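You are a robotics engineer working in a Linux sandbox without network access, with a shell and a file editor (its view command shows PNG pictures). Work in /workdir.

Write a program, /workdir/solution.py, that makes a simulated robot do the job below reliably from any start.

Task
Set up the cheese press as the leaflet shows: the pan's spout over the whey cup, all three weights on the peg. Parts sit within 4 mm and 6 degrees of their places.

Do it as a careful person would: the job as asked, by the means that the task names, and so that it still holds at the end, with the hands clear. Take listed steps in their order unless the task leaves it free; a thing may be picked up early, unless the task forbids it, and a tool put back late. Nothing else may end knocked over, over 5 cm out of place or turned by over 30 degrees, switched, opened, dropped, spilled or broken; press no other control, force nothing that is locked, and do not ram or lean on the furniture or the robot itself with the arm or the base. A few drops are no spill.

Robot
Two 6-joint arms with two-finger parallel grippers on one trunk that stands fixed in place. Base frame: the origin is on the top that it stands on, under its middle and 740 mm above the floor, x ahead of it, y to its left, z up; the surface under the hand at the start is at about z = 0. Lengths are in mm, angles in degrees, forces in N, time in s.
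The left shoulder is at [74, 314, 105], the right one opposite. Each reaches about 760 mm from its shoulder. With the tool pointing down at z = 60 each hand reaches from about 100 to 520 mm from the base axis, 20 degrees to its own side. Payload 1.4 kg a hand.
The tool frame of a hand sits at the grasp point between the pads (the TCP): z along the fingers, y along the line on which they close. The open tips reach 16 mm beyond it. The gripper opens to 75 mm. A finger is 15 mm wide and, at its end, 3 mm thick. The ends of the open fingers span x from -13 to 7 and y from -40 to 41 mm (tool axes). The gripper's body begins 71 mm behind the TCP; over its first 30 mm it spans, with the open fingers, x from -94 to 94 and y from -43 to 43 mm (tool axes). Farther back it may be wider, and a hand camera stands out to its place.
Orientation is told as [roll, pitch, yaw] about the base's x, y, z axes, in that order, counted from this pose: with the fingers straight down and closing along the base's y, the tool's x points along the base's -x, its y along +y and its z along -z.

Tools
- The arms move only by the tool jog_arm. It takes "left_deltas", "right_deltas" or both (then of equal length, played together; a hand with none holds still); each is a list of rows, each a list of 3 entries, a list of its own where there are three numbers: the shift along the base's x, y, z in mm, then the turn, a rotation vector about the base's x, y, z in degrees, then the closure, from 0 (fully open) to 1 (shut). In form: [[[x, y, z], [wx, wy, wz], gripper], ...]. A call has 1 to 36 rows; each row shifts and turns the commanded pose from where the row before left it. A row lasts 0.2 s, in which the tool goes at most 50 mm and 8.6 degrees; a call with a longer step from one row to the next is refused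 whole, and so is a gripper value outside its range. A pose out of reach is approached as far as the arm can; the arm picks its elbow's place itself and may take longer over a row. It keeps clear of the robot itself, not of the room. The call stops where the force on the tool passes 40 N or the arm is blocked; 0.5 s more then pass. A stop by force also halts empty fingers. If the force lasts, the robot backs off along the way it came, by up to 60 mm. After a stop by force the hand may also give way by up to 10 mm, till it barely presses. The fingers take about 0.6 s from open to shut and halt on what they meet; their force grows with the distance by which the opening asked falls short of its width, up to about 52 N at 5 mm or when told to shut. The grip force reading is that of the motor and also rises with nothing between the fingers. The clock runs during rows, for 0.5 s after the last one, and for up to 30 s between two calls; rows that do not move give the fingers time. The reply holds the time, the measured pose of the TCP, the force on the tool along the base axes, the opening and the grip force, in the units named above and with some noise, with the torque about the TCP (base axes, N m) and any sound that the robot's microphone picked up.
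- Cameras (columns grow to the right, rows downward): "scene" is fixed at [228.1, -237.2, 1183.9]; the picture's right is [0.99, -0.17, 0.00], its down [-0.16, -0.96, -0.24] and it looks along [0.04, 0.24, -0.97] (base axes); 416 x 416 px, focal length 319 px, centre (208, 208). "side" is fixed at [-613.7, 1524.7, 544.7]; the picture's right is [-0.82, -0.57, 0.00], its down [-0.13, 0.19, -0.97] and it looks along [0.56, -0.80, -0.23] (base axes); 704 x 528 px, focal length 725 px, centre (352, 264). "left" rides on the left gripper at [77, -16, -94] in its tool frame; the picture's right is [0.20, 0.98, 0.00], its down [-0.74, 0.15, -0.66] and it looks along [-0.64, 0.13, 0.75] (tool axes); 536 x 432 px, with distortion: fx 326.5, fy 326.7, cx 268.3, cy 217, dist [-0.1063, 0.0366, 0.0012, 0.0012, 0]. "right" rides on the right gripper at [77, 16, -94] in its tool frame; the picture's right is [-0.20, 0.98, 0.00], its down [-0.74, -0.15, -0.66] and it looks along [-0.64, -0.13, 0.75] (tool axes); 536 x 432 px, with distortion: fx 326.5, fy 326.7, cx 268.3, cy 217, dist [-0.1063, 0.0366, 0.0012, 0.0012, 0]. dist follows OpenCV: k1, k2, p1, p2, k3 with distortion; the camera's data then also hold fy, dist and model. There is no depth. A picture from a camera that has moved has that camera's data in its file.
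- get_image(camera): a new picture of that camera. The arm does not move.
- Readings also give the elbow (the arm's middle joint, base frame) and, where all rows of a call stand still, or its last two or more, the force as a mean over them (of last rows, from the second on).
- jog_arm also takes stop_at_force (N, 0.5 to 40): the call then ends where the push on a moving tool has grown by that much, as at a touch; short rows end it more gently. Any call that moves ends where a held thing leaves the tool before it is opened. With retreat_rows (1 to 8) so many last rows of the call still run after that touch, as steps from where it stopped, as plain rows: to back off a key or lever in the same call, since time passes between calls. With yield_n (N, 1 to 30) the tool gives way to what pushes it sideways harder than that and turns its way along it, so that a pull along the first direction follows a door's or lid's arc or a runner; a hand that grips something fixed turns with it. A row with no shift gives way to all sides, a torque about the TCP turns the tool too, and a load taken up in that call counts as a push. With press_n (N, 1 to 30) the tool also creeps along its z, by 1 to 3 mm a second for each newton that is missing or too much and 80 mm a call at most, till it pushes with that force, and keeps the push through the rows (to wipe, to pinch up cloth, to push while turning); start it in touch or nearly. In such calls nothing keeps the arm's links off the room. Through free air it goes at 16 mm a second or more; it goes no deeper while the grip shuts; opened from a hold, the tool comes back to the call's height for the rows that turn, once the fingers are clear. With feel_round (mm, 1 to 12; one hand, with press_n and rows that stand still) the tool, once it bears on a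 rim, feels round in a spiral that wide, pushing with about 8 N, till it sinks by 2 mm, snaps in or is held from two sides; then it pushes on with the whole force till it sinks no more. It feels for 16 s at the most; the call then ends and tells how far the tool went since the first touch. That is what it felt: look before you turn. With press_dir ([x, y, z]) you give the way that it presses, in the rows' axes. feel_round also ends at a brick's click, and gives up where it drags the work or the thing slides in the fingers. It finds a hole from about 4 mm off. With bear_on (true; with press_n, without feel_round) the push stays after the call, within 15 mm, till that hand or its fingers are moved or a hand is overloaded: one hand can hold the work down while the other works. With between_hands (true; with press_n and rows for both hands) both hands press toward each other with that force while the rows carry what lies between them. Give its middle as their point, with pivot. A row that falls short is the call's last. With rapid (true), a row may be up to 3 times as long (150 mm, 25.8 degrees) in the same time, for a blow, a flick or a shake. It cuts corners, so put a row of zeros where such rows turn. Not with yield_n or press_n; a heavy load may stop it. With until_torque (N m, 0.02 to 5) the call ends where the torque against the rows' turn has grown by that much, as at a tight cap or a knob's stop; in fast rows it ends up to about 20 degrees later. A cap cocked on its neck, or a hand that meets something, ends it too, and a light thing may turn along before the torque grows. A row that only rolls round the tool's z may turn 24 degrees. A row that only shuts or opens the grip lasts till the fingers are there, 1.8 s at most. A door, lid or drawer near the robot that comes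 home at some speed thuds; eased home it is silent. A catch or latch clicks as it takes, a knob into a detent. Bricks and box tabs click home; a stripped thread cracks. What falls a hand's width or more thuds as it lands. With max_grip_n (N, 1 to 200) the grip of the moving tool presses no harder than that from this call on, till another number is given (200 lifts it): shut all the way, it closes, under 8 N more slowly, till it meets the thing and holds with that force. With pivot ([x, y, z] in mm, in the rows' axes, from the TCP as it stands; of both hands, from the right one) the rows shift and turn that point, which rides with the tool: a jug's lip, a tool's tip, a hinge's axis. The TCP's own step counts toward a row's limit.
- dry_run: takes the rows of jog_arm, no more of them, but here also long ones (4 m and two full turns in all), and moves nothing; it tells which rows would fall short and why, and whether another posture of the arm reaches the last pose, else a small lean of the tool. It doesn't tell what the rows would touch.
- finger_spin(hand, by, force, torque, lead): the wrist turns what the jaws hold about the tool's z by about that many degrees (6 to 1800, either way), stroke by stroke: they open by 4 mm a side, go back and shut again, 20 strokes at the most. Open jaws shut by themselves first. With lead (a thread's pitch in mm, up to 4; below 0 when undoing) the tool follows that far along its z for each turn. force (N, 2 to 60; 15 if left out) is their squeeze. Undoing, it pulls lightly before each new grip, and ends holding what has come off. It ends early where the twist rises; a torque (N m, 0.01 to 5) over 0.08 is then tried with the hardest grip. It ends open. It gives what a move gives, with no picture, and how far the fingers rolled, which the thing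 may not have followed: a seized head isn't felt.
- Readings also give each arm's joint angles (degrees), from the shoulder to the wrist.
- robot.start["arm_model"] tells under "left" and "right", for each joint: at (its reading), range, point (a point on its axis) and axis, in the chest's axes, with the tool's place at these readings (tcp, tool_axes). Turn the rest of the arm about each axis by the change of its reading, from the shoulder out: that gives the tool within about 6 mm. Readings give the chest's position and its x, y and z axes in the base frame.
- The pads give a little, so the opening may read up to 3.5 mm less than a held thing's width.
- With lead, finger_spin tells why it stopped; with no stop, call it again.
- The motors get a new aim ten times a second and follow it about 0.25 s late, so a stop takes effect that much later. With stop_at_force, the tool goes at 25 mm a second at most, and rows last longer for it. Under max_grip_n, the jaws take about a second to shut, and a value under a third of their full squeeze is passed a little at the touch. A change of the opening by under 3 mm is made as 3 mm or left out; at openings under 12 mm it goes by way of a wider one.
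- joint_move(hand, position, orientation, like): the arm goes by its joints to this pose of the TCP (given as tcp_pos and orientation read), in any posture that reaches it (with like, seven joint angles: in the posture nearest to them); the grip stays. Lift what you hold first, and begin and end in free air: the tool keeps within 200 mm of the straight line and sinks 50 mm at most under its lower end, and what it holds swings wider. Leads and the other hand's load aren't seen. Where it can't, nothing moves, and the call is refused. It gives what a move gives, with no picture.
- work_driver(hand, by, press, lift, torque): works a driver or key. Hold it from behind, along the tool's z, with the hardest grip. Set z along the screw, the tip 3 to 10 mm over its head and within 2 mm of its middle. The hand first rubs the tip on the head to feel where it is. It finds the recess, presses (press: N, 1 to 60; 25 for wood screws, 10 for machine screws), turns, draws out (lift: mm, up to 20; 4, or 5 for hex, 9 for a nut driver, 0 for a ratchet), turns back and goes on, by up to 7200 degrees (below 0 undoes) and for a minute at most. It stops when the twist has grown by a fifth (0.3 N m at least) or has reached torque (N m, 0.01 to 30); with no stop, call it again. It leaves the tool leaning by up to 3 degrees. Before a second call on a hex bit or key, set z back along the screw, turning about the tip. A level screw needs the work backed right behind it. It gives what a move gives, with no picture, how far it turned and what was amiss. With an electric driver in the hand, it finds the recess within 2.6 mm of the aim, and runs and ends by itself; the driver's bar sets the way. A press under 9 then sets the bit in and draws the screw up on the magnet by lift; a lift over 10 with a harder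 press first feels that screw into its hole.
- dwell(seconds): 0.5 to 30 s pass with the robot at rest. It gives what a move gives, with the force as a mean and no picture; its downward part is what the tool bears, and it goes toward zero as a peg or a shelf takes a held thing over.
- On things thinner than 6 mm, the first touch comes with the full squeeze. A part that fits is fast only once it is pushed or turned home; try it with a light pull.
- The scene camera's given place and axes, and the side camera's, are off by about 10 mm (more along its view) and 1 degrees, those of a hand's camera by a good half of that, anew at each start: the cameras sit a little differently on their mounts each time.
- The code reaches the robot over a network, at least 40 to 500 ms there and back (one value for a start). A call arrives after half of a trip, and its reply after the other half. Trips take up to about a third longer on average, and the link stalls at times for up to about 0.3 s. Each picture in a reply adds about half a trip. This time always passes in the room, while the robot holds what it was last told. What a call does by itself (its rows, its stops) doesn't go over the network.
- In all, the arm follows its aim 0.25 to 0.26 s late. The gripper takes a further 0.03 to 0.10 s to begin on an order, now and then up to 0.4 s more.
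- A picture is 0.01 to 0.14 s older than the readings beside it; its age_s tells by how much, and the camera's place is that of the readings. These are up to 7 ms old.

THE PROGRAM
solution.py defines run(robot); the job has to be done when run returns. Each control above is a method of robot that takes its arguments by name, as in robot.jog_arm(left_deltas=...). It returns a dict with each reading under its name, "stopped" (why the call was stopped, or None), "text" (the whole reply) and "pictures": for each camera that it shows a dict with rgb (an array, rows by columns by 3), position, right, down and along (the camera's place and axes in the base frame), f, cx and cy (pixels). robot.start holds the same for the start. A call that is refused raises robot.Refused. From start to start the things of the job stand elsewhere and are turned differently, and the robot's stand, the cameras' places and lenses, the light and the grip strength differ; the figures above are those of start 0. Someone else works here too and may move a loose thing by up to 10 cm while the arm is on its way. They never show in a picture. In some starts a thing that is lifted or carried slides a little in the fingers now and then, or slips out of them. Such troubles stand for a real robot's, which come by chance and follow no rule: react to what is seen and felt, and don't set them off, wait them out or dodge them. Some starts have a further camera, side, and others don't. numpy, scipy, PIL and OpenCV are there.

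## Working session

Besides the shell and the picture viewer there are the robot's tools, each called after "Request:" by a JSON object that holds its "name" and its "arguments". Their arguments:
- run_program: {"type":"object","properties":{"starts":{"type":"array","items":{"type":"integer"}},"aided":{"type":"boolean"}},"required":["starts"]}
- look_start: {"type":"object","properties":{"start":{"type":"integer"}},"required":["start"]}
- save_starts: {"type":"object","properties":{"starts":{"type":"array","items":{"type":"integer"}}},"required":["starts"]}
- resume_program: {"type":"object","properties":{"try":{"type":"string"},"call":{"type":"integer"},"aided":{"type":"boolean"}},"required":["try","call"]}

Start 0 reads:
time_s: 0.0
left_tcp_pos: [223.5, 508.0, 115.9]
left_orientation: [-0.2, 0.1, 0.4]
left_ft_force: [0.3, 0.4, 0.5]
left_ft_torque: [0.0, 0.01, -0.03]
left_grip_width: 75.0
left_finger_force: 0.0
left_joint angles: [-45.1, 5.0, 0.0, 101.4, 73.8, 90.0, -44.7]
left_elbow: [90.0, 330.0, 367.9]
right_tcp_pos: [398.8, -294.4, 121.1]
right_orientation: [0.6, 1.0, -0.1]
right_ft_force: [0.0, 0.8, -0.6]
right_ft_torque: [-0.01, -0.03, 0.0]
right_grip_width: 75.0
right_finger_force: 0.1
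right_joint angles: [0.5, 26.0, 0.0, 73.6, 81.4, 89.3, 0.6]
right_elbow: [196.2, -299.0, 341.9]
chest position: [-0.0, 0.0, 105.0]
chest axes: [[1.0, 0.0, 0.0], [0.0, 1.0, 0.0], [0.0, 0.0, 1.0]]
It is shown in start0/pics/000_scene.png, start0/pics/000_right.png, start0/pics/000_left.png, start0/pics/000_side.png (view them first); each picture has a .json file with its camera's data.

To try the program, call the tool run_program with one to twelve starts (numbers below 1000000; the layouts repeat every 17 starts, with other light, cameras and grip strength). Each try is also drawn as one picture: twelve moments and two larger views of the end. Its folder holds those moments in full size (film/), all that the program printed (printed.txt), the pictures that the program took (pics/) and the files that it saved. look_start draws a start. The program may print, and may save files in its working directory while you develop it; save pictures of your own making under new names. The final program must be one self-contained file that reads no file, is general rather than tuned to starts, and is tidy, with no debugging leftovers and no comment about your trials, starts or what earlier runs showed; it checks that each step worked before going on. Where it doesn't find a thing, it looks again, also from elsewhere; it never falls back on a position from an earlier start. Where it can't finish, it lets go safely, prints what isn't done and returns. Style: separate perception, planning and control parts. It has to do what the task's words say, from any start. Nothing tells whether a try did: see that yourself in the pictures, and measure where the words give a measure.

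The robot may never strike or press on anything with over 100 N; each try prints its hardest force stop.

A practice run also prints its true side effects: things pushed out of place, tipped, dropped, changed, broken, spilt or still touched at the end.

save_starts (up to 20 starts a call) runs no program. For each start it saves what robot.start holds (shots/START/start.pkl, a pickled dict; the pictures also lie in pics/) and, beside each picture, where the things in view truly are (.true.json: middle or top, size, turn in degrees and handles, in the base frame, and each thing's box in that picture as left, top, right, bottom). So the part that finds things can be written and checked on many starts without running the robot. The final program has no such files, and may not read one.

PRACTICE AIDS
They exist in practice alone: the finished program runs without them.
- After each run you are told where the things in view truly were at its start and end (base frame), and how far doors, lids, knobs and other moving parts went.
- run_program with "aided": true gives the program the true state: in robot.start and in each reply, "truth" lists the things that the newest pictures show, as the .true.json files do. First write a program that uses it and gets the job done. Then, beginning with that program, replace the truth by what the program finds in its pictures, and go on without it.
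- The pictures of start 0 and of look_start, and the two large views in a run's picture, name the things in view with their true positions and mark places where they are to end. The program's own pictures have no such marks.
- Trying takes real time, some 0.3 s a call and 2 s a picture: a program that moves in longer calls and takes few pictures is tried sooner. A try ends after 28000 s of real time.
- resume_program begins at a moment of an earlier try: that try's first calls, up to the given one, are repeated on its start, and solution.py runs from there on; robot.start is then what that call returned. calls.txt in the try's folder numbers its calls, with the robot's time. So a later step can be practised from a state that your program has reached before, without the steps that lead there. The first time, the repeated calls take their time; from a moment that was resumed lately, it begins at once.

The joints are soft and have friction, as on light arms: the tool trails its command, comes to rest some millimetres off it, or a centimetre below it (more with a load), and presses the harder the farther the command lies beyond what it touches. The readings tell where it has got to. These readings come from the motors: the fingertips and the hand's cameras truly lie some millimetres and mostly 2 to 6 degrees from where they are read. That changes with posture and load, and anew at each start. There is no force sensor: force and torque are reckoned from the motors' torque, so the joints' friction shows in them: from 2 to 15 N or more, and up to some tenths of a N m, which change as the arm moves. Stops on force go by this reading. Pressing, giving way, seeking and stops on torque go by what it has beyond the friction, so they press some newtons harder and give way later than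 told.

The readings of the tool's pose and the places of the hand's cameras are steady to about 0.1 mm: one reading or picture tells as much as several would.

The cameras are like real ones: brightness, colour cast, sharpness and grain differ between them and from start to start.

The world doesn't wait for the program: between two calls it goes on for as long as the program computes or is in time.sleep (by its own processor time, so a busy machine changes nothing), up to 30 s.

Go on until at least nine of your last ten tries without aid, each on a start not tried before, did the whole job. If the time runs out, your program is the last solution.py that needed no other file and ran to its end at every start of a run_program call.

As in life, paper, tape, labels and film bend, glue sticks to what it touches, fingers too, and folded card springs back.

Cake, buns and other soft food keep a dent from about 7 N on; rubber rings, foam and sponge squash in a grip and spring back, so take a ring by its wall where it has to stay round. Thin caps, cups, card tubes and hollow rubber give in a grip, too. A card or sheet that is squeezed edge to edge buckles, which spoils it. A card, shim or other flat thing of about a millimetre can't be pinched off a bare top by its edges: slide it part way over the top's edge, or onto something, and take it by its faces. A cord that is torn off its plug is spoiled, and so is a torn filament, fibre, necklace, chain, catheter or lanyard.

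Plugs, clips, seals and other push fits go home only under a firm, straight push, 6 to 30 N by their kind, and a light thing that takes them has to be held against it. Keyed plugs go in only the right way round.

```bash
cd /workdir; ls -laR . | head -50; for f in start0/pics/*.json; do echo $f; cat $f; echo; done; nproc; free -g; python3 -c "import numpy, scipy, cv2, PIL; print(numpy.__version__, scipy.__version__, cv2.__version__, PIL.__version__)"; pip list 2>/dev/null
```

```text
.:
total 16
drwxr-xr-x  4 agent agent 4096 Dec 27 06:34 .
drwxr-xr-x 22 root  root  4096 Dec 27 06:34 ..
drwxr-xr-x  2 agent agent 4096 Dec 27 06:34 pics
drwxr-xr-x  3 agent agent 4096 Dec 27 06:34 start0

./pics:
total 8
drwxr-xr-x 2 agent agent 4096 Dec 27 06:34 .
drwxr-xr-x 4 agent agent 4096 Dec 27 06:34 ..

./start0:
total 12
drwxr-xr-x 3 agent agent 4096 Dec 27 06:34 .
drwxr-xr-x 4 agent agent 4096 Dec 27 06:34 ..
drwxr-xr-x 2 agent agent 4096 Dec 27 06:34 pics

./start0/pics:
total 1596
drwxr-xr-x 2 agent agent   4096 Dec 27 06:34 .
drwxr-xr-x 3 agent agent   4096 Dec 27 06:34 ..
-rw-r--r-- 1 agent agent    272 Jan  1  1970 000_left.json
-rw-r--r-- 1 agent agent 280593 Jan  1  1970 000_left.png
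-rw-r--r-- 1 agent agent    274 Jan  1  1970 000_right.json
-rw-r--r-- 1 agent agent 324020 Jan  1  1970 000_right.png
-rw-r--r-- 1 agent agent    196 Jan  1  1970 000_scene.json
-rw-r--r-- 1 agent agent 302972 Jan  1  1970 000_scene.png
-rw-r--r-- 1 agent agent    196 Jan  1  1970 000_side.json
-rw-r--r-- 1 agent agent 692328 Jan  1  1970 000_side.png
start0/pics/000_left.json
{"position": [146.8, 491.6, 209.7], "right": [-0.2089, 0.978, -0.0047], "down": [0.738, 0.1608, 0.6554], "along": [0.6417, 0.1334, -0.7553], "f": 326.5, "cx": 268.3, "cy": 217.0, "fy": 326.7, "dist": [-0.1063, 0.0366, 0.0012, 0.0012, 0], "model": "radial", "age_s": 0.019}
start0/pics/000_right.json
{"position": [323.1, -279.3, 216.9], "right": [0.2041, 0.9789, 0.006], "down": [0.7489, -0.1601, 0.6431], "along": [0.6305, -0.1268, -0.7658], "f": 326.5, "cx": 268.3, "cy": 217.0, "fy": 326.7, "dist": [-0.1063, 0.0366, 0.0012, 0.0012, 0], "model": "radial", "age_s": 0.047}
start0/pics/000_scene.json
{"position": [228.1, -237.2, 1183.9], "right": [0.9855, -0.1696, 0.0], "down": [-0.1646, -0.9569, -0.2392], "along": [0.0406, 0.2358, -0.971], "f": 318.9, "cx": 208.0, "cy": 208.0, "age_s": 0.107}
start0/pics/000_side.json
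{"position": [-613.7, 1524.7, 544.7], "right": [-0.8217, -0.57, 0.0], "down": [-0.1285, 0.1852, -0.9743], "along": [0.5553, -0.8005, -0.2255], "f": 725.3, "cx": 352.0, "cy": 264.0, "age_s": 0.093}
2
               total        used        free      shared  buff/cache   available
Mem:               3           0           3           0           0           3
Swap:              0           0           0
2.3.5 1.16.1 4.12.0 12.3.0
```

View /workdir/start0/pics/000_scene.png

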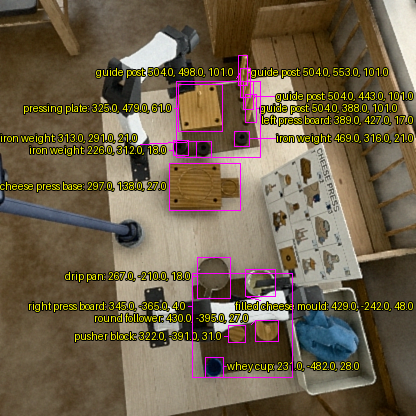

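View /workdir/start0/pics/000_right.png

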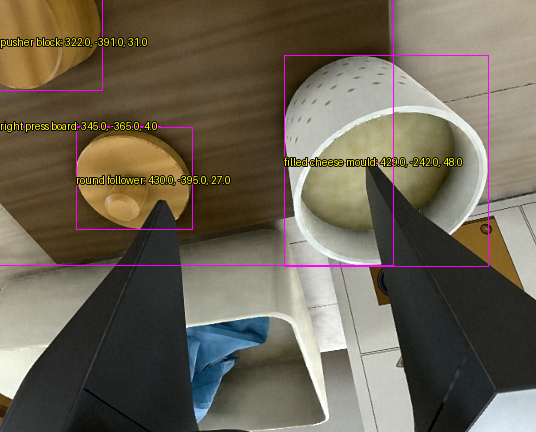

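View /workdir/start0/pics/000_left.png

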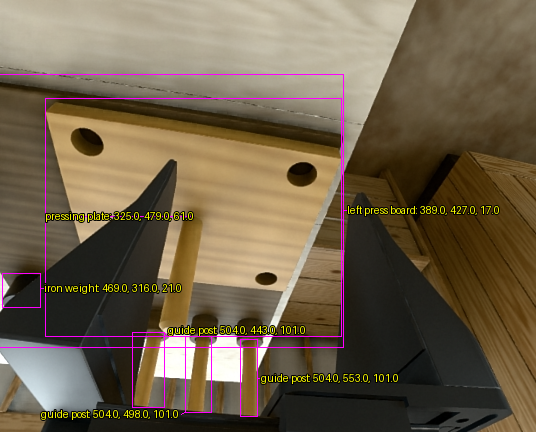

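View /workdir/start0/pics/000_side.png

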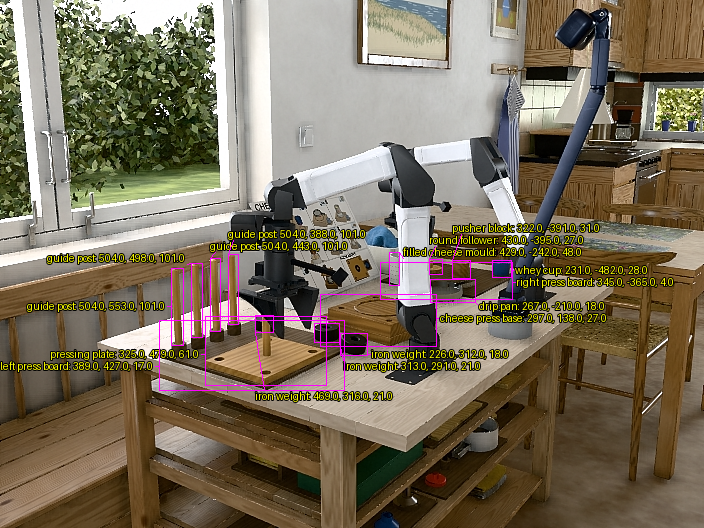

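Request:
{"name": "save_starts", "arguments": {"starts": [0,1,2,3,4,5,6,7,8,9,10,11,12,13,14,15,16]}}

```text
shots/0: start.pkl, pics/000_scene.true.json, pics/000_right.true.json, pics/000_left.true.json, pics/000_side.true.json
shots/1: start.pkl, pics/000_scene.true.json, pics/000_right.true.json, pics/000_left.true.json, pics/000_side.true.json
shots/2: start.pkl, pics/000_scene.true.json, pics/000_right.true.json, pics/000_left.true.json, pics/000_side.true.json
shots/3: start.pkl, pics/000_scene.true.json, pics/000_right.true.json, pics/000_left.true.json, pics/000_side.true.json
shots/4: start.pkl, pics/000_scene.true.json, pics/000_right.true.json, pics/000_left.true.json, pics/000_side.true.json
shots/5: start.pkl, pics/000_scene.true.json, pics/000_right.true.json, pics/000_left.true.json, pics/000_side.true.json
shots/6: start.pkl, pics/000_scene.true.json, pics/000_right.true.json, pics/000_left.true.json, pics/000_side.true.json
shots/7: start.pkl, pics/000_scene.true.json, pics/000_right.true.json, pics/000_left.true.json, pics/000_side.true.json
shots/8: start.pkl, pics/000_scene.true.json, pics/000_right.true.json, pics/000_left.true.json, pics/000_side.true.json
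shots/9: start.pkl, pics/000_scene.true.json, pics/000_right.true.json, pics/000_left.true.json, pics/000_side.true.json
shots/10: start.pkl, pics/000_scene.true.json, pics/000_right.true.json, pics/000_left.true.json, pics/000_side.true.json
shots/11: start.pkl, pics/000_scene.true.json, pics/000_right.true.json, pics/000_left.true.json, pics/000_side.true.json
shots/12: start.pkl, pics/000_scene.true.json, pics/000_right.true.json, pics/000_left.true.json, pics/000_side.true.json
shots/13: start.pkl, pics/000_scene.true.json, pics/000_right.true.json, pics/000_left.true.json, pics/000_side.true.json
shots/14: start.pkl, pics/000_scene.true.json, pics/000_right.true.json, pics/000_left.true.json, pics/000_side.true.json
shots/15: start.pkl, pics/000_scene.true.json, pics/000_right.true.json, pics/000_left.true.json, pics/000_side.true.json
shots/16: start.pkl, pics/000_scene.true.json, pics/000_right.true.json, pics/000_left.true.json, pics/000_side.true.json
```

Request:
{"name": "look_start", "arguments": {"start": 1}}

```text
time_s: 0.0
left_tcp_pos: [246.6, 489.7, 113.9]
left_orientation: [-0.2, 0.2, 0.2]
left_ft_force: [-0.6, -0.2, -0.8]
left_ft_torque: [0.0, 0.0, -0.01]
left_grip_width: 75.1
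left_finger_force: 0.1
left_joint angles: [-39.5, 6.1, 0.0, 100.7, 73.4, 90.0, -39.3]
left_elbow: [97.0, 330.0, 367.9]
right_tcp_pos: [398.7, -295.2, 120.7]
right_orientation: [0.6, 1.2, 0.0]
right_ft_force: [-0.6, 0.2, 0.6]
right_ft_torque: [-0.01, -0.01, -0.02]
right_grip_width: 75.1
right_finger_force: 0.1
right_joint angles: [0.5, 26.1, 0.0, 73.6, 81.5, 89.4, 0.4]
right_elbow: [196.1, -299.0, 342.0]
chest position: [0.1, 0.1, 104.8]
chest axes: [[1.0, 0.0, 0.0], [0.0, 1.0, 0.0], [0.0, 0.0, 1.0]]
pictures: runs/002_start1/pics/000_scene.png, runs/002_start1/pics/000_right.png, runs/002_start1/pics/000_left.png, runs/002_start1/pics/000_side.png
```

```bash
cd /workdir; ls shots/0 shots/0/pics; cat shots/0/pics/000_scene.true.json; echo; python3 -c "
import pickle
d=pickle.load(open('shots/0/start.pkl','rb'))
for k,v in d.items():
    if k=='pictures':
        for c,p in v.items(): print(c,{a:(b if a!='rgb' else b.shape) for a,b in p.items()})
    else: print(k,repr(v))
"
```

```text
shots/0:
pics
start.pkl

shots/0/pics:
000_left.json
000_left.png
000_left.true.json
000_right.json
000_right.png
000_right.true.json
000_scene.json
000_scene.png
000_scene.true.json
000_side.json
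000_side.png
000_side.true.json
{"time_s": 0.0, "things": [{"name": "cheese press base", "centre": [297.0, 138.0, 27.0], "size": [263.0, 170.0, 54.0], "yaw": -8.0, "tilt": 0, "foot_top_z": [0.0, 54.0], "box": [169, 163, 240, 210]}, {"name": "guide post", "centre": [504.0, 553.0, 101.0], "size": [16.0, 16.0, 185.0], "yaw": -90.0, "tilt": 0, "foot_top_z": [8.0, 193.0], "box": [238, 55, 247, 85]}, {"name": "guide post", "centre": [504.0, 498.0, 101.0], "size": [16.0, 16.0, 185.0], "yaw": -90.0, "tilt": 0, "foot_top_z": [8.0, 193.0], "box": [240, 68, 250, 97]}, {"name": "guide post", "centre": [504.0, 443.0, 101.0], "size": [16.0, 16.0, 185.0], "yaw": -90.0, "tilt": 0, "foot_top_z": [8.0, 193.0], "box": [243, 81, 253, 109]}, {"name": "guide post", "centre": [504.0, 388.0, 101.0], "size": [16.0, 16.0, 185.0], "yaw": -90.0, "tilt": 0, "foot_top_z": [8.0, 193.0], "box": [245, 94, 256, 122]}, {"name": "whey cup", "centre": [231.0, -482.0, 28.0], "size": [55.0, 55.0, 40.0], "yaw": -23.0, "tilt": 0, "foot_top_z": [8.0, 48.0], "box": [205, 357, 223, 377]}, {"name": "drip pan", "centre": [267.0, -210.0, 18.0], "size": [170.0, 117.0, 20.0], "yaw": -114.0, "tilt": 5, "foot_top_z": [-2.0, 37.0], "box": [197, 257, 230, 298]}, {"name": "filled cheese mould", "centre": [429.0, -242.0, 48.0], "size": [88.0, 88.0, 80.0], "yaw": -159.0, "tilt": 0, "foot_top_z": [8.0, 88.0], "box": [245, 269, 275, 296]}, {"name": "round follower", "centre": [430.0, -395.0, 27.0], "size": [78.0, 78.0, 37.0], "yaw": -90.0, "tilt": 0, "foot_top_z": [8.0, 45.0], "box": [255, 320, 278, 341]}, {"name": "pusher block", "centre": [322.0, -391.0, 31.0], "size": [52.0, 52.0, 45.0], "yaw": 161.0, "tilt": 0, "foot_top_z": [8.0, 53.0], "box": [228, 325, 245, 342]}, {"name": "pressing plate", "centre": [325.0, 479.0, 61.0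], "size": [190.0, 160.0, 105.0], "yaw": -91.0, "tilt": 0, "foot_top_z": [8.0, 113.0], "box": [178, 84, 222, 131]}, {"name": "iron weight", "centre": [226.0, 312.0, 18.0], "size": [54.0, 54.0, 26.0], "yaw": 40.0, "tilt": 12, "foot_top_z": [-2.0, 39.0], "box": [173, 140, 188, 155]}, {"name": "iron weight", "centre": [313.0, 291.0, 21.0], "size": [54.0, 54.0, 26.0], "yaw": -180.0, "tilt": 0, "foot_top_z": [8.0, 34.0], "box": [196, 141, 211, 157]}, {"name": "iron weight", "centre": [469.0, 316.0, 21.0], "size": [54.0, 54.0, 26.0], "yaw": -90.0, "tilt": 0, "foot_top_z": [8.0, 34.0], "box": [234, 131, 249, 146]}, {"name": "right press board", "centre": [345.0, -365.0, 4.0], "size": [300.0, 300.0, 8.0], "yaw": -90.0, "tilt": 0, "foot_top_z": [0.0, 8.0], "box": [192, 273, 292, 377]}, {"name": "left press board", "centre": [389.0, 427.0, 17.0], "size": [300.0, 300.0, 33.0], "yaw": -90.0, "tilt": 0, "foot_top_z": [0.0, 33.0], "box": [176, 81, 260, 157]}]}
stopped None
text 'time_s: 0.0\nleft_tcp_pos: [223.5, 508.0, 115.9]\nleft_orientation: [-0.2, 0.1, 0.4]\nleft_ft_force: [0.3, 0.4, 0.5]\nleft_ft_torque: [0.0, 0.01, -0.03]\nleft_grip_width: 75.0\nleft_finger_force: 0.0\nleft_joint angles: [-45.1, 5.0, 0.0, 101.4, 73.8, 90.0, -44.7]\nleft_elbow: [90.0, 330.0, 367.9]\nright_tcp_pos: [398.8, -294.4, 121.1]\nright_orientation: [0.6, 1.0, -0.1]\nright_ft_force: [0.0, 0.8, -0.6]\nright_ft_torque: [-0.01, -0.03, 0.0]\nright_grip_width: 75.0\nright_finger_force: 0.1\nright_joint angles: [0.5, 26.0, 0.0, 73.6, 81.4, 89.3, 0.6]\nright_elbow: [196.2, -299.0, 341.9]\nchest position: [-0.0, 0.0, 105.0]\nchest axes: [[1.0, 0.0, 0.0], [0.0, 1.0, 0.0], [0.0, 0.0, 1.0]]'
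time_s 0.0
left_tcp_pos [223.5, 508.0, 115.9]
left_orientation [-0.2, 0.1, 0.4]
left_ft_force [0.3, 0.4, 0.5]
left_ft_torque [0.0, 0.01, -0.03]
left_grip_width 75.0
left_finger_force 0.0
left_joint angles [-45.1, 5.0, 0.0, 101.4, 73.8, 90.0, -44.7]
left_elbow [90.0, 330.0, 367.9]
right_tcp_pos [398.8, -294.4, 121.1]
right_orientation [0.6, 1.0, -0.1]
right_ft_force [0.0, 0.8, -0.6]
right_ft_torque [-0.01, -0.03, 0.0]
right_grip_width 75.0
right_finger_force 0.1
right_joint angles [0.5, 26.0, 0.0, 73.6, 81.4, 89.3, 0.6]
right_elbow [196.2, -299.0, 341.9]
chest position [-0.0, 0.0, 105.0]
chest axes [[1.0, 0.0, 0.0], [0.0, 1.0, 0.0], [0.0, 0.0, 1.0]]
scene {'position': array([ 228.1, -237.2, 1183.9]), 'right': array([ 0.9855, -0.1696,  0.    ]), 'down': array([-0.1646, -0.9569, -0.2392]), 'along': array([ 0.0406,  0.2358, -0.971 ]), 'f': 318.9, 'cx': 208.0, 'cy': 208.0, 'age_s': 0.107, 'rgb': (416, 416, 3)}
right {'position': array([ 323.1, -279.3,  216.9]), 'right': array([0.2041, 0.9789, 0.006 ]), 'down': array([ 0.7489, -0.1601,  0.6431]), 'along': array([ 0.6305, -0.1268, -0.7658]), 'f': 326.5, 'cx': 268.3, 'cy': 217.0, 'fy': 326.7, 'dist': array([-0.1063,  0.0366,  0.0012,  0.0012,  0.    ]), 'model': 'radial', 'age_s': 0.047, 'rgb': (432, 536, 3)}
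left {'position': array([146.8, 491.6, 209.7]), 'right': array([-0.2089,  0.978 , -0.0047]), 'down': array([0.738 , 0.1608, 0.6554]), 'along': array([ 0.6417,  0.1334, -0.7553]), 'f': 326.5, 'cx': 268.3, 'cy': 217.0, 'fy': 326.7, 'dist': array([-0.1063,  0.0366,  0.0012,  0.0012,  0.    ]), 'model': 'radial', 'age_s': 0.019, 'rgb': (432, 536, 3)}
side {'position': array([-613.7, 1524.7,  544.7]), 'right': array([-0.8217, -0.57  ,  0.    ]), 'down': array([-0.1285,  0.1852, -0.9743]), 'along': array([ 0.5553, -0.8005, -0.2255]), 'f': 725.3, 'cx': 352.0, 'cy': 264.0, 'age_s': 0.093, 'rgb': (528, 704, 3)}
arm_model {'left': {'at': [-45.1, 4.99, 0.0, 101.45, 73.77, 89.96, -44.73], 'range': [[-148.0, 173.0], [-88.0, 118.0], [0.0, 0.0], [2.0, 175.0], [-88.0, 88.0], [2.0, 178.0], [-118.0, 118.0]], 'point': [[60.0, 300.0, -40.9], [74.1, 314.1, 0.0], [74.1, 314.1, 0.0], [90.4, 330.4, 263.0], [268.2, 508.9, 251.2], [295.9, 536.7, 177.1], [267.9, 508.6, 141.9]], 'axis': [[0.0, 0.0, -1.0], [-0.7083, 0.7059, 0.0], [0.0, 0.0, 0.0], [-0.7083, 0.7059, 0.0], [-0.7083, 0.7059, 0.0], [0.7059, 0.7083, -0.0037], [0.0021, 0.0032, 1.0]], 'slides': [False, False, False, False, False, False, False], 'tcp': [223.7, 507.9, 11.0], 'tool_axes': [[-1.0, -0.0064, 0.0021], [-0.0064, 1.0, -0.0031], [-0.0021, -0.0032, -1.0]]}, 'right': {'at': [0.53, 25.99, 0.0, 73.64, 81.37, 89.34, 0.58], 'range': [[-148.0, 173.0], [-88.0, 118.0], [0.0, 0.0], [2.0, 175.0], [-88.0, 88.0], [2.0, 178.0], [-118.0, 118.0]], 'point': [[60.0, -300.0, -40.9], [80.0, -299.8, 0.0], [80.0, -299.8, 0.0], [195.7, -298.7, 237.3], [447.3, -296.4, 255.5], [485.5, -296.1, 180.8], [445.3, -296.1, 146.2]], 'axis': [[0.0, 0.0, 1.0], [-0.0092, 1.0, 0.0], [0.0, 0.0, 0.0], [-0.0092, 1.0, 0.0], [-0.0092, 1.0, 0.0], [-0.9998, -0.0092, 0.0175], [-0.0176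, 0.0113, -0.9998]], 'slides': [False, False, False, False, False, False, False], 'tcp': [399.0, -294.5, 16.0], 'tool_axes': [[-0.9998, 0.001, 0.0176], [0.0012, 0.9999, 0.0113], [-0.0176, 0.0113, -0.9998]]}}
```

```bash
cd /workdir; mkdir -p tmp; python3 -c "
import cv2,numpy as np
ims=[cv2.imread(f'shots/{i}/pics/000_scene.png') for i in range(17)]
print([i.shape for i in ims])
def m(l): return np.vstack([np.hstack(l[:3]),np.hstack(l[3:6])])
cv2.imwrite('tmp/m0.png',m(ims[:6]));cv2.imwrite('tmp/m1.png',m(ims[6:12]));cv2.imwrite('tmp/m2.png',m(ims[11:17]))
cv2.imwrite('tmp/s0.png',cv2.resize(ims[0][30:400,130:400],None,fx=3.5,fy=3.5,interpolation=cv2.INTER_CUBIC))
"
```

```text
[(416, 416, 3), (416, 416, 3), (416, 416, 3), (416, 416, 3), (416, 416, 3), (416, 416, 3), (416, 416, 3), (416, 416, 3), (416, 416, 3), (416, 416, 3), (416, 416, 3), (416, 416, 3), (416, 416, 3), (416, 416, 3), (416, 416, 3), (416, 416, 3), (416, 416, 3)]
```

View /workdir/tmp/m0.png

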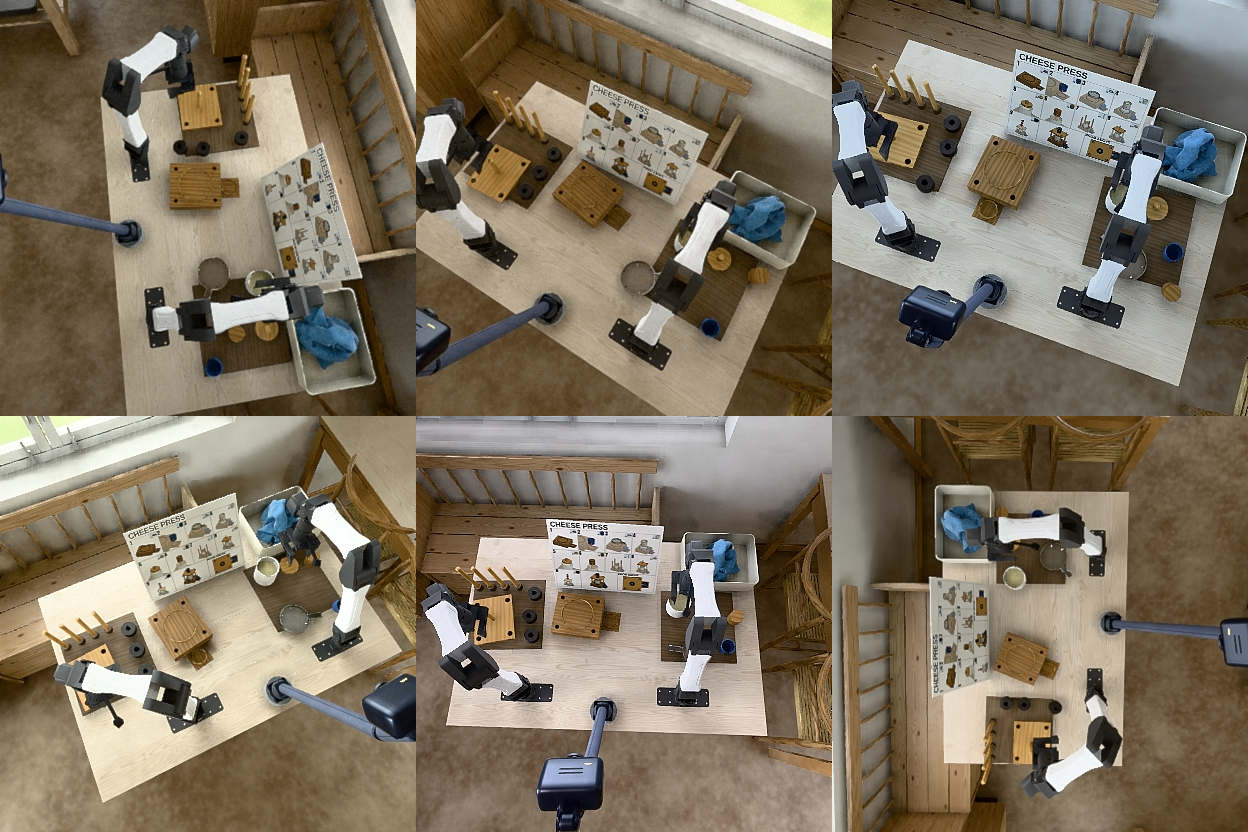

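View /workdir/tmp/m1.png

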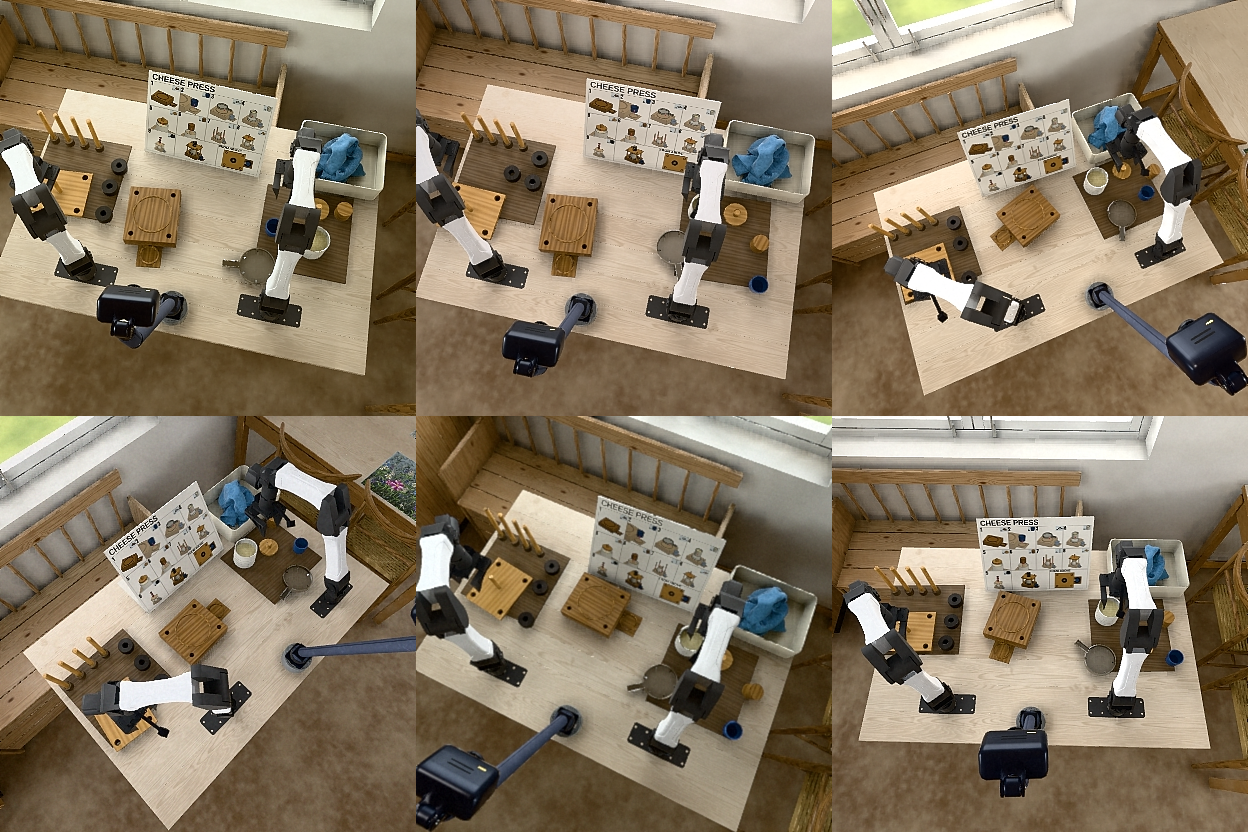

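View /workdir/tmp/m2.png

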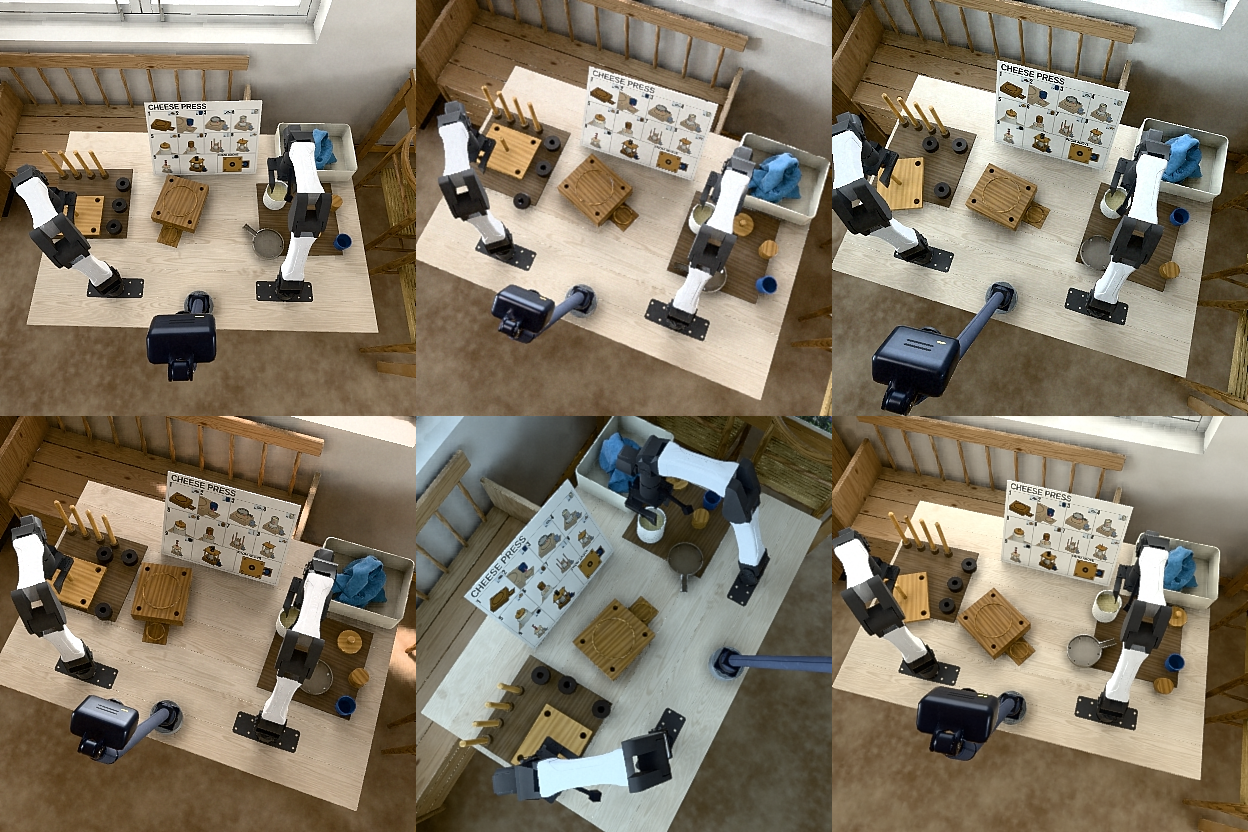

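View /workdir/tmp/s0.png

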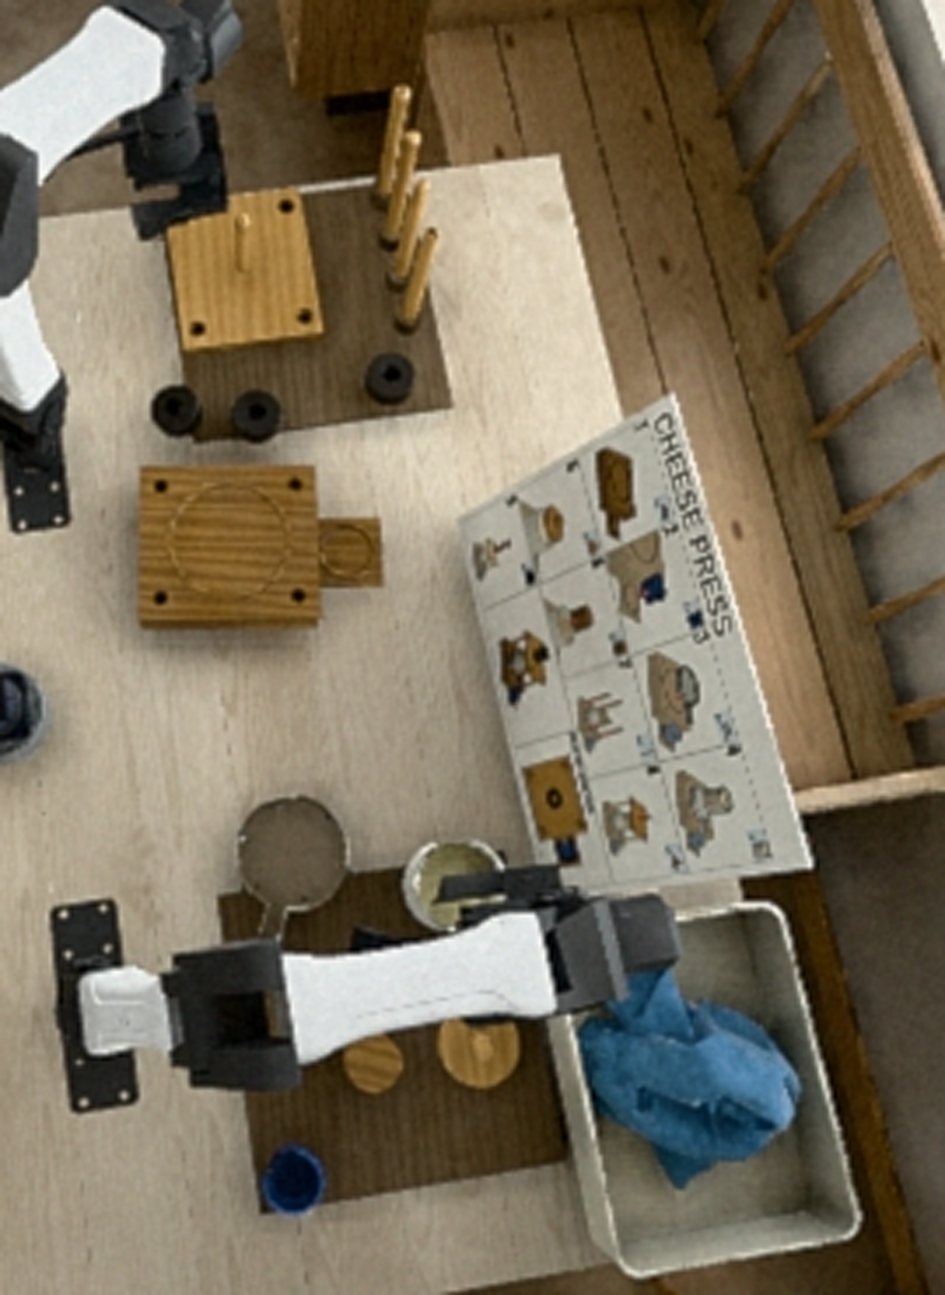

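```bash
cd /workdir; python3 -c "
import json,glob,pickle,collections
T=collections.defaultdict(list)
for i in range(17):
    seen={}
    for f in glob.glob(f'shots/{i}/pics/*.true.json'):
        for t in json.load(open(f))['things']:
            seen[(t['name'],tuple(t['centre']))]=t
    for k,t in sorted(seen.items()):
        T[t['name']].append((i,t))
for n,l in T.items():
    print(n, set(tuple(t['size']) for i,t in l), set(k for i,t in l for k in t))
    if n=='guide post': l=l[::4]
    print('   '+'; '.join(f\"{i}:{[int(c) for c in t['centre']]} y{int(t['yaw'])}\"+(f\" t{t['tilt']}\" if t['tilt'] else '') for i,t in l))
for i in range(17):
    d=pickle.load(open(f'shots/{i}/start.pkl','rb'))
    print(i,d['left_tcp_pos'],d['left_orientation'],d['right_tcp_pos'],d['right_orientation'],list(d['pictures']),d['pictures']['scene']['position'],d['pictures']['scene']['f'],d['pictures']['left']['f'])
"
```

```text
cheese press base {(263.0, 170.0, 54.0)} {'centre', 'name', 'box', 'yaw', 'size', 'foot_top_z', 'tilt'}
   0:[297, 138, 27] y-8; 1:[395, 76, 27] y-97; 2:[333, 94, 27] y176; 3:[330, 217, 27] y-171; 4:[363, 83, 27] y-95; 5:[350, 171, 27] y159; 6:[246, 127, 27] y-172; 7:[223, 100, 27] y-174; 8:[374, 163, 27] y108; 9:[334, 157, 27] y-88; 10:[398, 53, 27] y-93; 11:[348, 93, 27] y164; 12:[349, 71, 27] y-111; 13:[317, 67, 27] y-101; 14:[342, 150, 27] y-170; 15:[326, 71, 27] y-103; 16:[246, 102, 27] y-122
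drip pan {(170.0, 117.0, 20.0)} {'centre', 'name', 'yaw', 'size', 'foot_top_z', 'tilt'}
   0:[267, -210, 18] y-114 t5; 1:[248, -215, 18] y-56 t6; 2:[238, -339, 18] y61; 3:[207, -218, 18] y-106; 4:[237, -329, 18] y84; 5:[231, -260, 18] y131; 6:[186, -210, 17] y97 t8; 7:[236, -262, 18] y-158 t7; 8:[230, -212, 18] y154; 9:[202, -231, 18] y97; 10:[229, -202, 18] y128; 11:[245, -227, 18] y51; 12:[225, -317, 18] y95; 13:[218, -287, 18] y-109; 14:[268, -363, 18] y89; 15:[257, -218, 18] y116; 16:[257, -214, 18] y-61 t6
filled cheese mould {(88.0, 88.0, 80.0)} {'centre', 'name', 'yaw', 'size', 'foot_top_z', 'tilt'}
   0:[429, -242, 48] y-159; 1:[420, -280, 48] y-90; 2:[402, -284, 48] y-86; 3:[432, -182, 48] y-174; 4:[420, -280, 48] y-90; 5:[409, -183, 48] y-147; 6:[294, -400, 48] y-95; 7:[400, -319, 48] y-87; 8:[411, -178, 48] y-89; 9:[420, -180, 48] y-90; 10:[408, -260, 48] y160; 11:[413, -283, 48] y-88; 12:[390, -271, 48] y-172; 13:[401, -276, 48] y-94; 14:[408, -274, 48] y6; 15:[420, -280, 48] y-90; 16:[411, -234, 48] y-178
guide post {(16.0, 16.0, 185.0)} {'centre', 'name', 'box', 'yaw', 'size', 'foot_top_z', 'tilt'}
   0:[504, 388, 101] y-90; 1:[505, 385, 101] y-90; 2:[503, 552, 101] y-89; 3:[481, 473, 101] y-90; 4:[482, 548, 101] y-87; 5:[506, 442, 101] y-92; 6:[500, 552, 101] y-89; 7:[505, 335, 101] y-90; 8:[505, 485, 101] y-90; 9:[500, 587, 101] y-89; 10:[498, 383, 101] y-91 t5; 11:[501, 564, 101] y-88; 12:[505, 385, 101] y-90; 13:[505, 385, 101] y-90; 14:[505, 385, 101] y-90; 15:[505, 385, 101] y-90; 16:[505, 385, 101] y-90
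iron weight {(54.0, 54.0, 26.0)} {'centre', 'name', 'box', 'yaw', 'size', 'foot_top_z', 'tilt'}
   0:[226, 312, 18] y40 t12; 0:[313, 291, 21] y-180; 0:[469, 316, 21] y-90; 1:[290, 313, 21] y-90; 1:[380, 313, 21] y-90; 1:[470, 313, 21] y-90; 2:[250, 316, 21] y-59; 2:[388, 294, 21] y-21; 2:[472, 314, 21] y-89; 3:[265, 402, 21] y-90; 3:[355, 402, 21] y-90; 3:[445, 401, 21] y-90; 4:[279, 301, 21] y-87; 4:[359, 320, 21] y87; 4:[459, 309, 21] y-87; 5:[232, 371, 20] y-60 t16; 5:[368, 357, 21] y-1; 5:[447, 355, 21] y-12; 6:[257, 295, 21] y-63; 6:[356, 303, 21] y-1; 6:[441, 295, 21] y-66; 7:[380, 263, 21] y-90; 7:[397, 342, 21] y-116; 7:[470, 263, 21] y-90; 8:[241, 423, 21] y165; 8:[380, 413, 21] y-90; 8:[470, 413, 21] y-90; 9:[278, 400, 21] y-5; 9:[379, 403, 21] y-89; 9:[469, 405, 21] y-89; 10:[245, 290, 21] y156; 10:[374, 305, 21] y-90; 10:[464, 305, 21] y-90; 11:[281, 329, 21] y-122; 11:[371, 320, 21] y-165; 11:[462, 317, 21] y90; 12:[235, 320, 20] y-89 t17; 12:[369, 301, 21] y-127; 12:[470, 313, 21] y-90; 13:[290, 313, 21] y-90; 13:[446, 419, 21] y174; 13:[470, 313, 21] y-90; 14:[258, 320, 21] y-39; 14:[452, 399, 21] y-2; 14:[470, 313, 21] y-90; 15:[260, 307, 21] y122; 15:[385, 297, 21] y-98; 15:[470, 313, 21] y-90; 16:[290, 313, 21] y-90; 16:[380, 313, 21] y-90; 16:[469, 289, 21] y-140
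left press board {(300.0, 300.0, 33.0)} {'centre', 'name', 'box', 'yaw', 'size', 'foot_top_z', 'tilt'}
   0:[389, 427, 17] y-90; 1:[390, 425, 17] y-90; 2:[390, 425, 17] y-89; 3:[366, 514, 17] y-90; 4:[373, 417, 17] y-87; 5:[392, 485, 17] y-92; 6:[387, 426, 17] y-89; 7:[390, 375, 17] y-90; 8:[390, 525, 17] y-90; 9:[387, 515, 17] y-89; 10:[384, 417, 17] y-90; 11:[389, 436, 17] y-88; 12:[390, 425, 17] y-90; 13:[390, 425, 17] y-90; 14:[390, 425, 17] y-90; 15:[390, 425, 17] y-90; 16:[390, 425, 17] y-90
pressing plate {(190.0, 160.0, 105.0)} {'centre', 'name', 'box', 'yaw', 'size', 'foot_top_z', 'tilt'}
   0:[325, 479, 61] y-91; 1:[303, 447, 61] y3; 2:[357, 476, 61] y-86; 3:[327, 574, 61] y5; 4:[344, 465, 61] y12; 5:[334, 532, 61] y-92; 6:[307, 466, 61] y95; 7:[242, 441, 61] y-92; 8:[330, 570, 61] y-90; 9:[296, 565, 61] y-8; 10:[312, 440, 61] y-8; 11:[328, 479, 61] y-88; 12:[389, 452, 61] y-90; 13:[274, 469, 61] y20; 14:[330, 470, 61] y-90; 15:[330, 470, 61] y-90; 16:[286, 470, 61] y-156
pusher block {(52.0, 52.0, 45.0)} {'centre', 'name', 'yaw', 'size', 'foot_top_z', 'tilt'}
   0:[322, -391, 31] y161; 1:[440, -530, 28] y-143 t13; 2:[180, -511, 28] y-109 t15; 3:[408, -389, 31] y-171; 4:[377, -512, 31] y82; 5:[465, -451, 31] y-91; 6:[431, -488, 31] y83; 7:[328, -521, 31] y-15; 8:[370, -424, 28] y-178 t16; 9:[455, -399, 31] y72; 10:[343, -513, 28] y-180 t16; 11:[394, -508, 31] y129; 12:[373, -499, 31] y-168; 13:[232, -496, 31] y20; 14:[305, -521, 31] y-121; 15:[293, -392, 31] y-70; 16:[183, -462, 28] y26 t15
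right press board {(300.0, 300.0, 8.0)} {'centre', 'name', 'yaw', 'size', 'foot_top_z', 'tilt'}
   0:[345, -365, 4] y-90; 1:[345, -365, 4] y-90; 2:[333, -374, 4] y-86; 3:[345, -265, 4] y-90; 4:[345, -365, 4] y-90; 5:[345, -315, 4] y-90; 6:[343, -375, 4] y-90; 7:[330, -408, 4] y-87; 8:[338, -264, 4] y-89; 9:[345, -265, 4] y-90; 10:[320, -352, 4] y-89; 11:[341, -371, 4] y-88; 12:[345, -365, 4] y-90; 13:[321, -356, 4] y-94; 14:[329, -385, 4] y-92; 15:[345, -365, 4] y-90; 16:[345, -365, 4] y-90
round follower {(78.0, 78.0, 37.0)} {'centre', 'name', 'yaw', 'size', 'foot_top_z', 'tilt'}
   0:[430, -395, 27] y-90; 1:[430, -395, 27] y-90; 2:[419, -398, 27] y-86; 3:[430, -295, 27] y-90; 4:[430, -395, 27] y-90; 5:[430, -345, 27] y-90; 6:[428, -405, 27] y-90; 7:[417, -433, 27] y-87; 8:[427, -314, 27] y-43; 9:[385, -291, 27] y-85; 10:[405, -381, 27] y-89; 11:[289, -414, 27] y110; 12:[430, -395, 27] y-90; 13:[408, -376, 27] y-99; 14:[417, -470, 27] y109; 15:[432, -494, 27] y61; 16:[448, -485, 27] y-173
whey cup {(55.0, 55.0, 40.0)} {'centre', 'name', 'yaw', 'size', 'foot_top_z', 'tilt'}
   0:[231, -482, 28] y-23; 1:[210, -462, 28] y-7; 2:[295, -484, 28] y-174; 3:[182, -383, 25] y-25 t15; 4:[255, -470, 28] y-90; 5:[317, -440, 28] y-160; 6:[325, -268, 28] y-14; 7:[193, -533, 28] y43; 8:[292, -352, 28] y116; 9:[292, -378, 28] y-30; 10:[198, -492, 28] y-162; 11:[237, -519, 28] y153; 12:[261, -525, 26] y-12 t17; 13:[418, -497, 28] y165; 14:[207, -502, 28] y177; 15:[293, -474, 28] y20; 16:[268, -490, 28] y81
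0 [223.5, 508.0, 115.9] [-0.2, 0.1, 0.4] [398.8, -294.4, 121.1] [0.6, 1.0, -0.1] ['scene', 'right', 'left', 'side'] [ 228.1 -237.2 1183.9] 318.9 326.5
1 [246.6, 489.7, 113.9] [-0.2, 0.2, 0.2] [398.7, -295.2, 120.7] [0.6, 1.2, 0.0] ['scene', 'right', 'left', 'side'] [  38.2 -265.4 1199.8] 351.9 326.5
2 [259.3, 475.7, 116.6] [-0.3, 0.6, 0.2] [396.4, -295.3, 123.3] [0.5, 1.5, -0.2] ['scene', 'right', 'left', 'side'] [-123.9 -187.2 1540.8] 502.2 326.5
3 [195.9, 524.8, 115.3] [0.0, 0.3, 0.2] [398.6, -294.5, 121.0] [0.6, 1.2, -0.1] ['scene', 'right', 'left', 'side'] [ -29.1  298.9 1164.3] 316.4 326.5
4 [254.9, 482.1, 113.0] [-0.2, 0.4, -0.2] [399.9, -295.0, 120.3] [0.5, 0.9, 0.1] ['scene', 'right', 'left', 'side'] [ 3.0000e-01 -8.2700e+01  1.2014e+03] 305.1 326.5
5 [230.2, 502.5, 114.1] [-0.1, 0.3, 0.1] [399.7, -295.2, 120.5] [0.5, 1.0, -0.1] ['scene', 'right', 'left', 'side'] [ 284.2  -47.9 1226.9] 282.4 326.5
6 [237.9, 496.9, 114.4] [0.3, 0.8, 0.3] [398.9, -294.8, 120.7] [0.6, 1.1, -0.2] ['scene', 'right', 'left', 'side'] [-244.2 -157.1 1490.4] 466.4 326.5
7 [320.7, 544.2, 116.4] [0.4, -1.0, 0.5] [398.5, -295.6, 120.9] [0.5, 1.1, -0.2] ['scene', 'right', 'left', 'side'] [ -96.5 -147.5 1518.9] 466.4 326.5
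8 [216.5, 512.5, 114.7] [0.1, 0.4, 0.3] [398.9, -295.2, 121.1] [0.5, 1.2, -0.5] ['scene', 'right', 'left', 'side'] [  35.7  228.  1208.2] 304.6 326.5
9 [207.2, 518.1, 115.1] [0.1, 0.4, 0.3] [398.8, -295.1, 120.9] [0.6, 1.0, 0.0] ['scene', 'right', 'left', 'side'] [ -10.3  440.7 1154.5] 323.0 326.5
10 [249.6, 487.8, 125.1] [0.6, 0.6, 0.2] [395.6, -295.0, 127.7] [0.6, 1.7, -0.3] ['scene', 'right', 'left', 'side'] [  42.3 -183.4 1197.9] 352.9 326.5
11 [250.6, 489.2, 119.9] [1.5, -0.8, 0.3] [398.7, -295.2, 121.0] [0.5, 1.1, -0.2] ['scene', 'right', 'left', 'side'] [-132.   -40.3 1177.2] 327.7 326.5
12 [257.6, 480.6, 116.9] [0.0, 0.0, 0.3] [399.0, -294.9, 120.6] [0.5, 1.3, -0.1] ['scene', 'right', 'left', 'side'] [-143.4 -222.3 1531.5] 482.0 326.5
13 [239.3, 496.7, 115.3] [0.2, 0.2, 0.3] [398.0, -294.5, 120.5] [0.7, 1.4, 0.1] ['scene', 'right', 'left', 'side'] [ -21.3 -141.3 1181. ] 350.0 326.5
14 [251.7, 488.3, 119.2] [1.3, -0.9, -0.3] [398.4, -294.4, 120.4] [0.7, 1.3, -0.1] ['scene', 'right', 'left', 'side'] [-160.4 -219.  1499.8] 473.7 326.5
15 [238.8, 500.1, 114.2] [0.7, 0.3, 0.1] [399.5, -295.2, 121.0] [0.6, 1.0, -0.1] ['scene', 'right', 'left', 'side'] [ 184.9  303.7 1187.9] 379.1 326.5
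16 [229.9, 503.4, 113.7] [0.0, 0.1, 0.3] [400.4, -294.4, 120.3] [0.7, 0.7, 0.0] ['scene', 'right', 'left', 'side'] [-155.5 -118.2 1151.6] 353.8 326.5
```

```bash
cd /workdir; cat > solution.py <<'EOF'
import numpy as np, pickle, time, os, sys
from scipy.spatial.transform import Rotation as Rot
R0=np.diag([-1.,1,-1])
def rpy(o): return Rot.from_euler('xyz',o,degrees=True).as_matrix()@R0
def run(robot):
    print(os.getcwd(), [a for a in dir(robot) if not a.startswith('_')])
    log=[]
    st=robot.start
    cmd={h:[np.array(st[h+'_tcp_pos']),rpy(st[h+'_orientation'])] for h in('left','right')}
    def go(h,p,o,g=0):
        p=np.array(p,float);R=rpy(o)
        d=p-cmd[h][0]; w=Rot.from_matrix(R@cmd[h][1].T).as_rotvec(degrees=True)
        n=int(max(np.linalg.norm(d)/30,np.linalg.norm(w)/7))+1
        rows=[[list(d/n),list(w/n),g]]*n
        r=robot.jog_arm(**{h+'_deltas':rows})
        cmd[h]=[p,R]
        print('GO',h,p,o,'->',r[h+'_tcp_pos'],r[h+'_orientation'],r[h+'_ft_force'],r['stopped'],list(r.get('pictures',{})),r['time_s'])
        log.append(r)
        return r
    r=go('right',[400,-295,170],[0,-10,0]);print(r['text'])
    r=go('right',[400,-150,200],[0,-25,0])
    r=robot.get_image(camera='right');print(r['text'], list(r));log.append(r)
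    r=go('right',[430,-100,200],[0,-25,0])
    r=robot.get_image(camera='right');log.append(r)
    r=go('right',[430,0,200],[0,-25,0])
    r=robot.get_image(camera='right');log.append(r)
    r=go('right',[400,60,200],[0,-25,0])
    r=robot.get_image(camera='right');log.append(r)
    r=go('right',[400,-60,250],[0,-25,0])
    r=robot.get_image(camera='right');log.append(r)
    r=robot.get_image(camera='side');log.append(r)
    r=robot.dry_run(right_deltas=[[[0,0,300],[0,0,0],0]]);print(r)
    pickle.dump(log,open('log.pkl','wb'))
EOF
```

```text
(no output)
```

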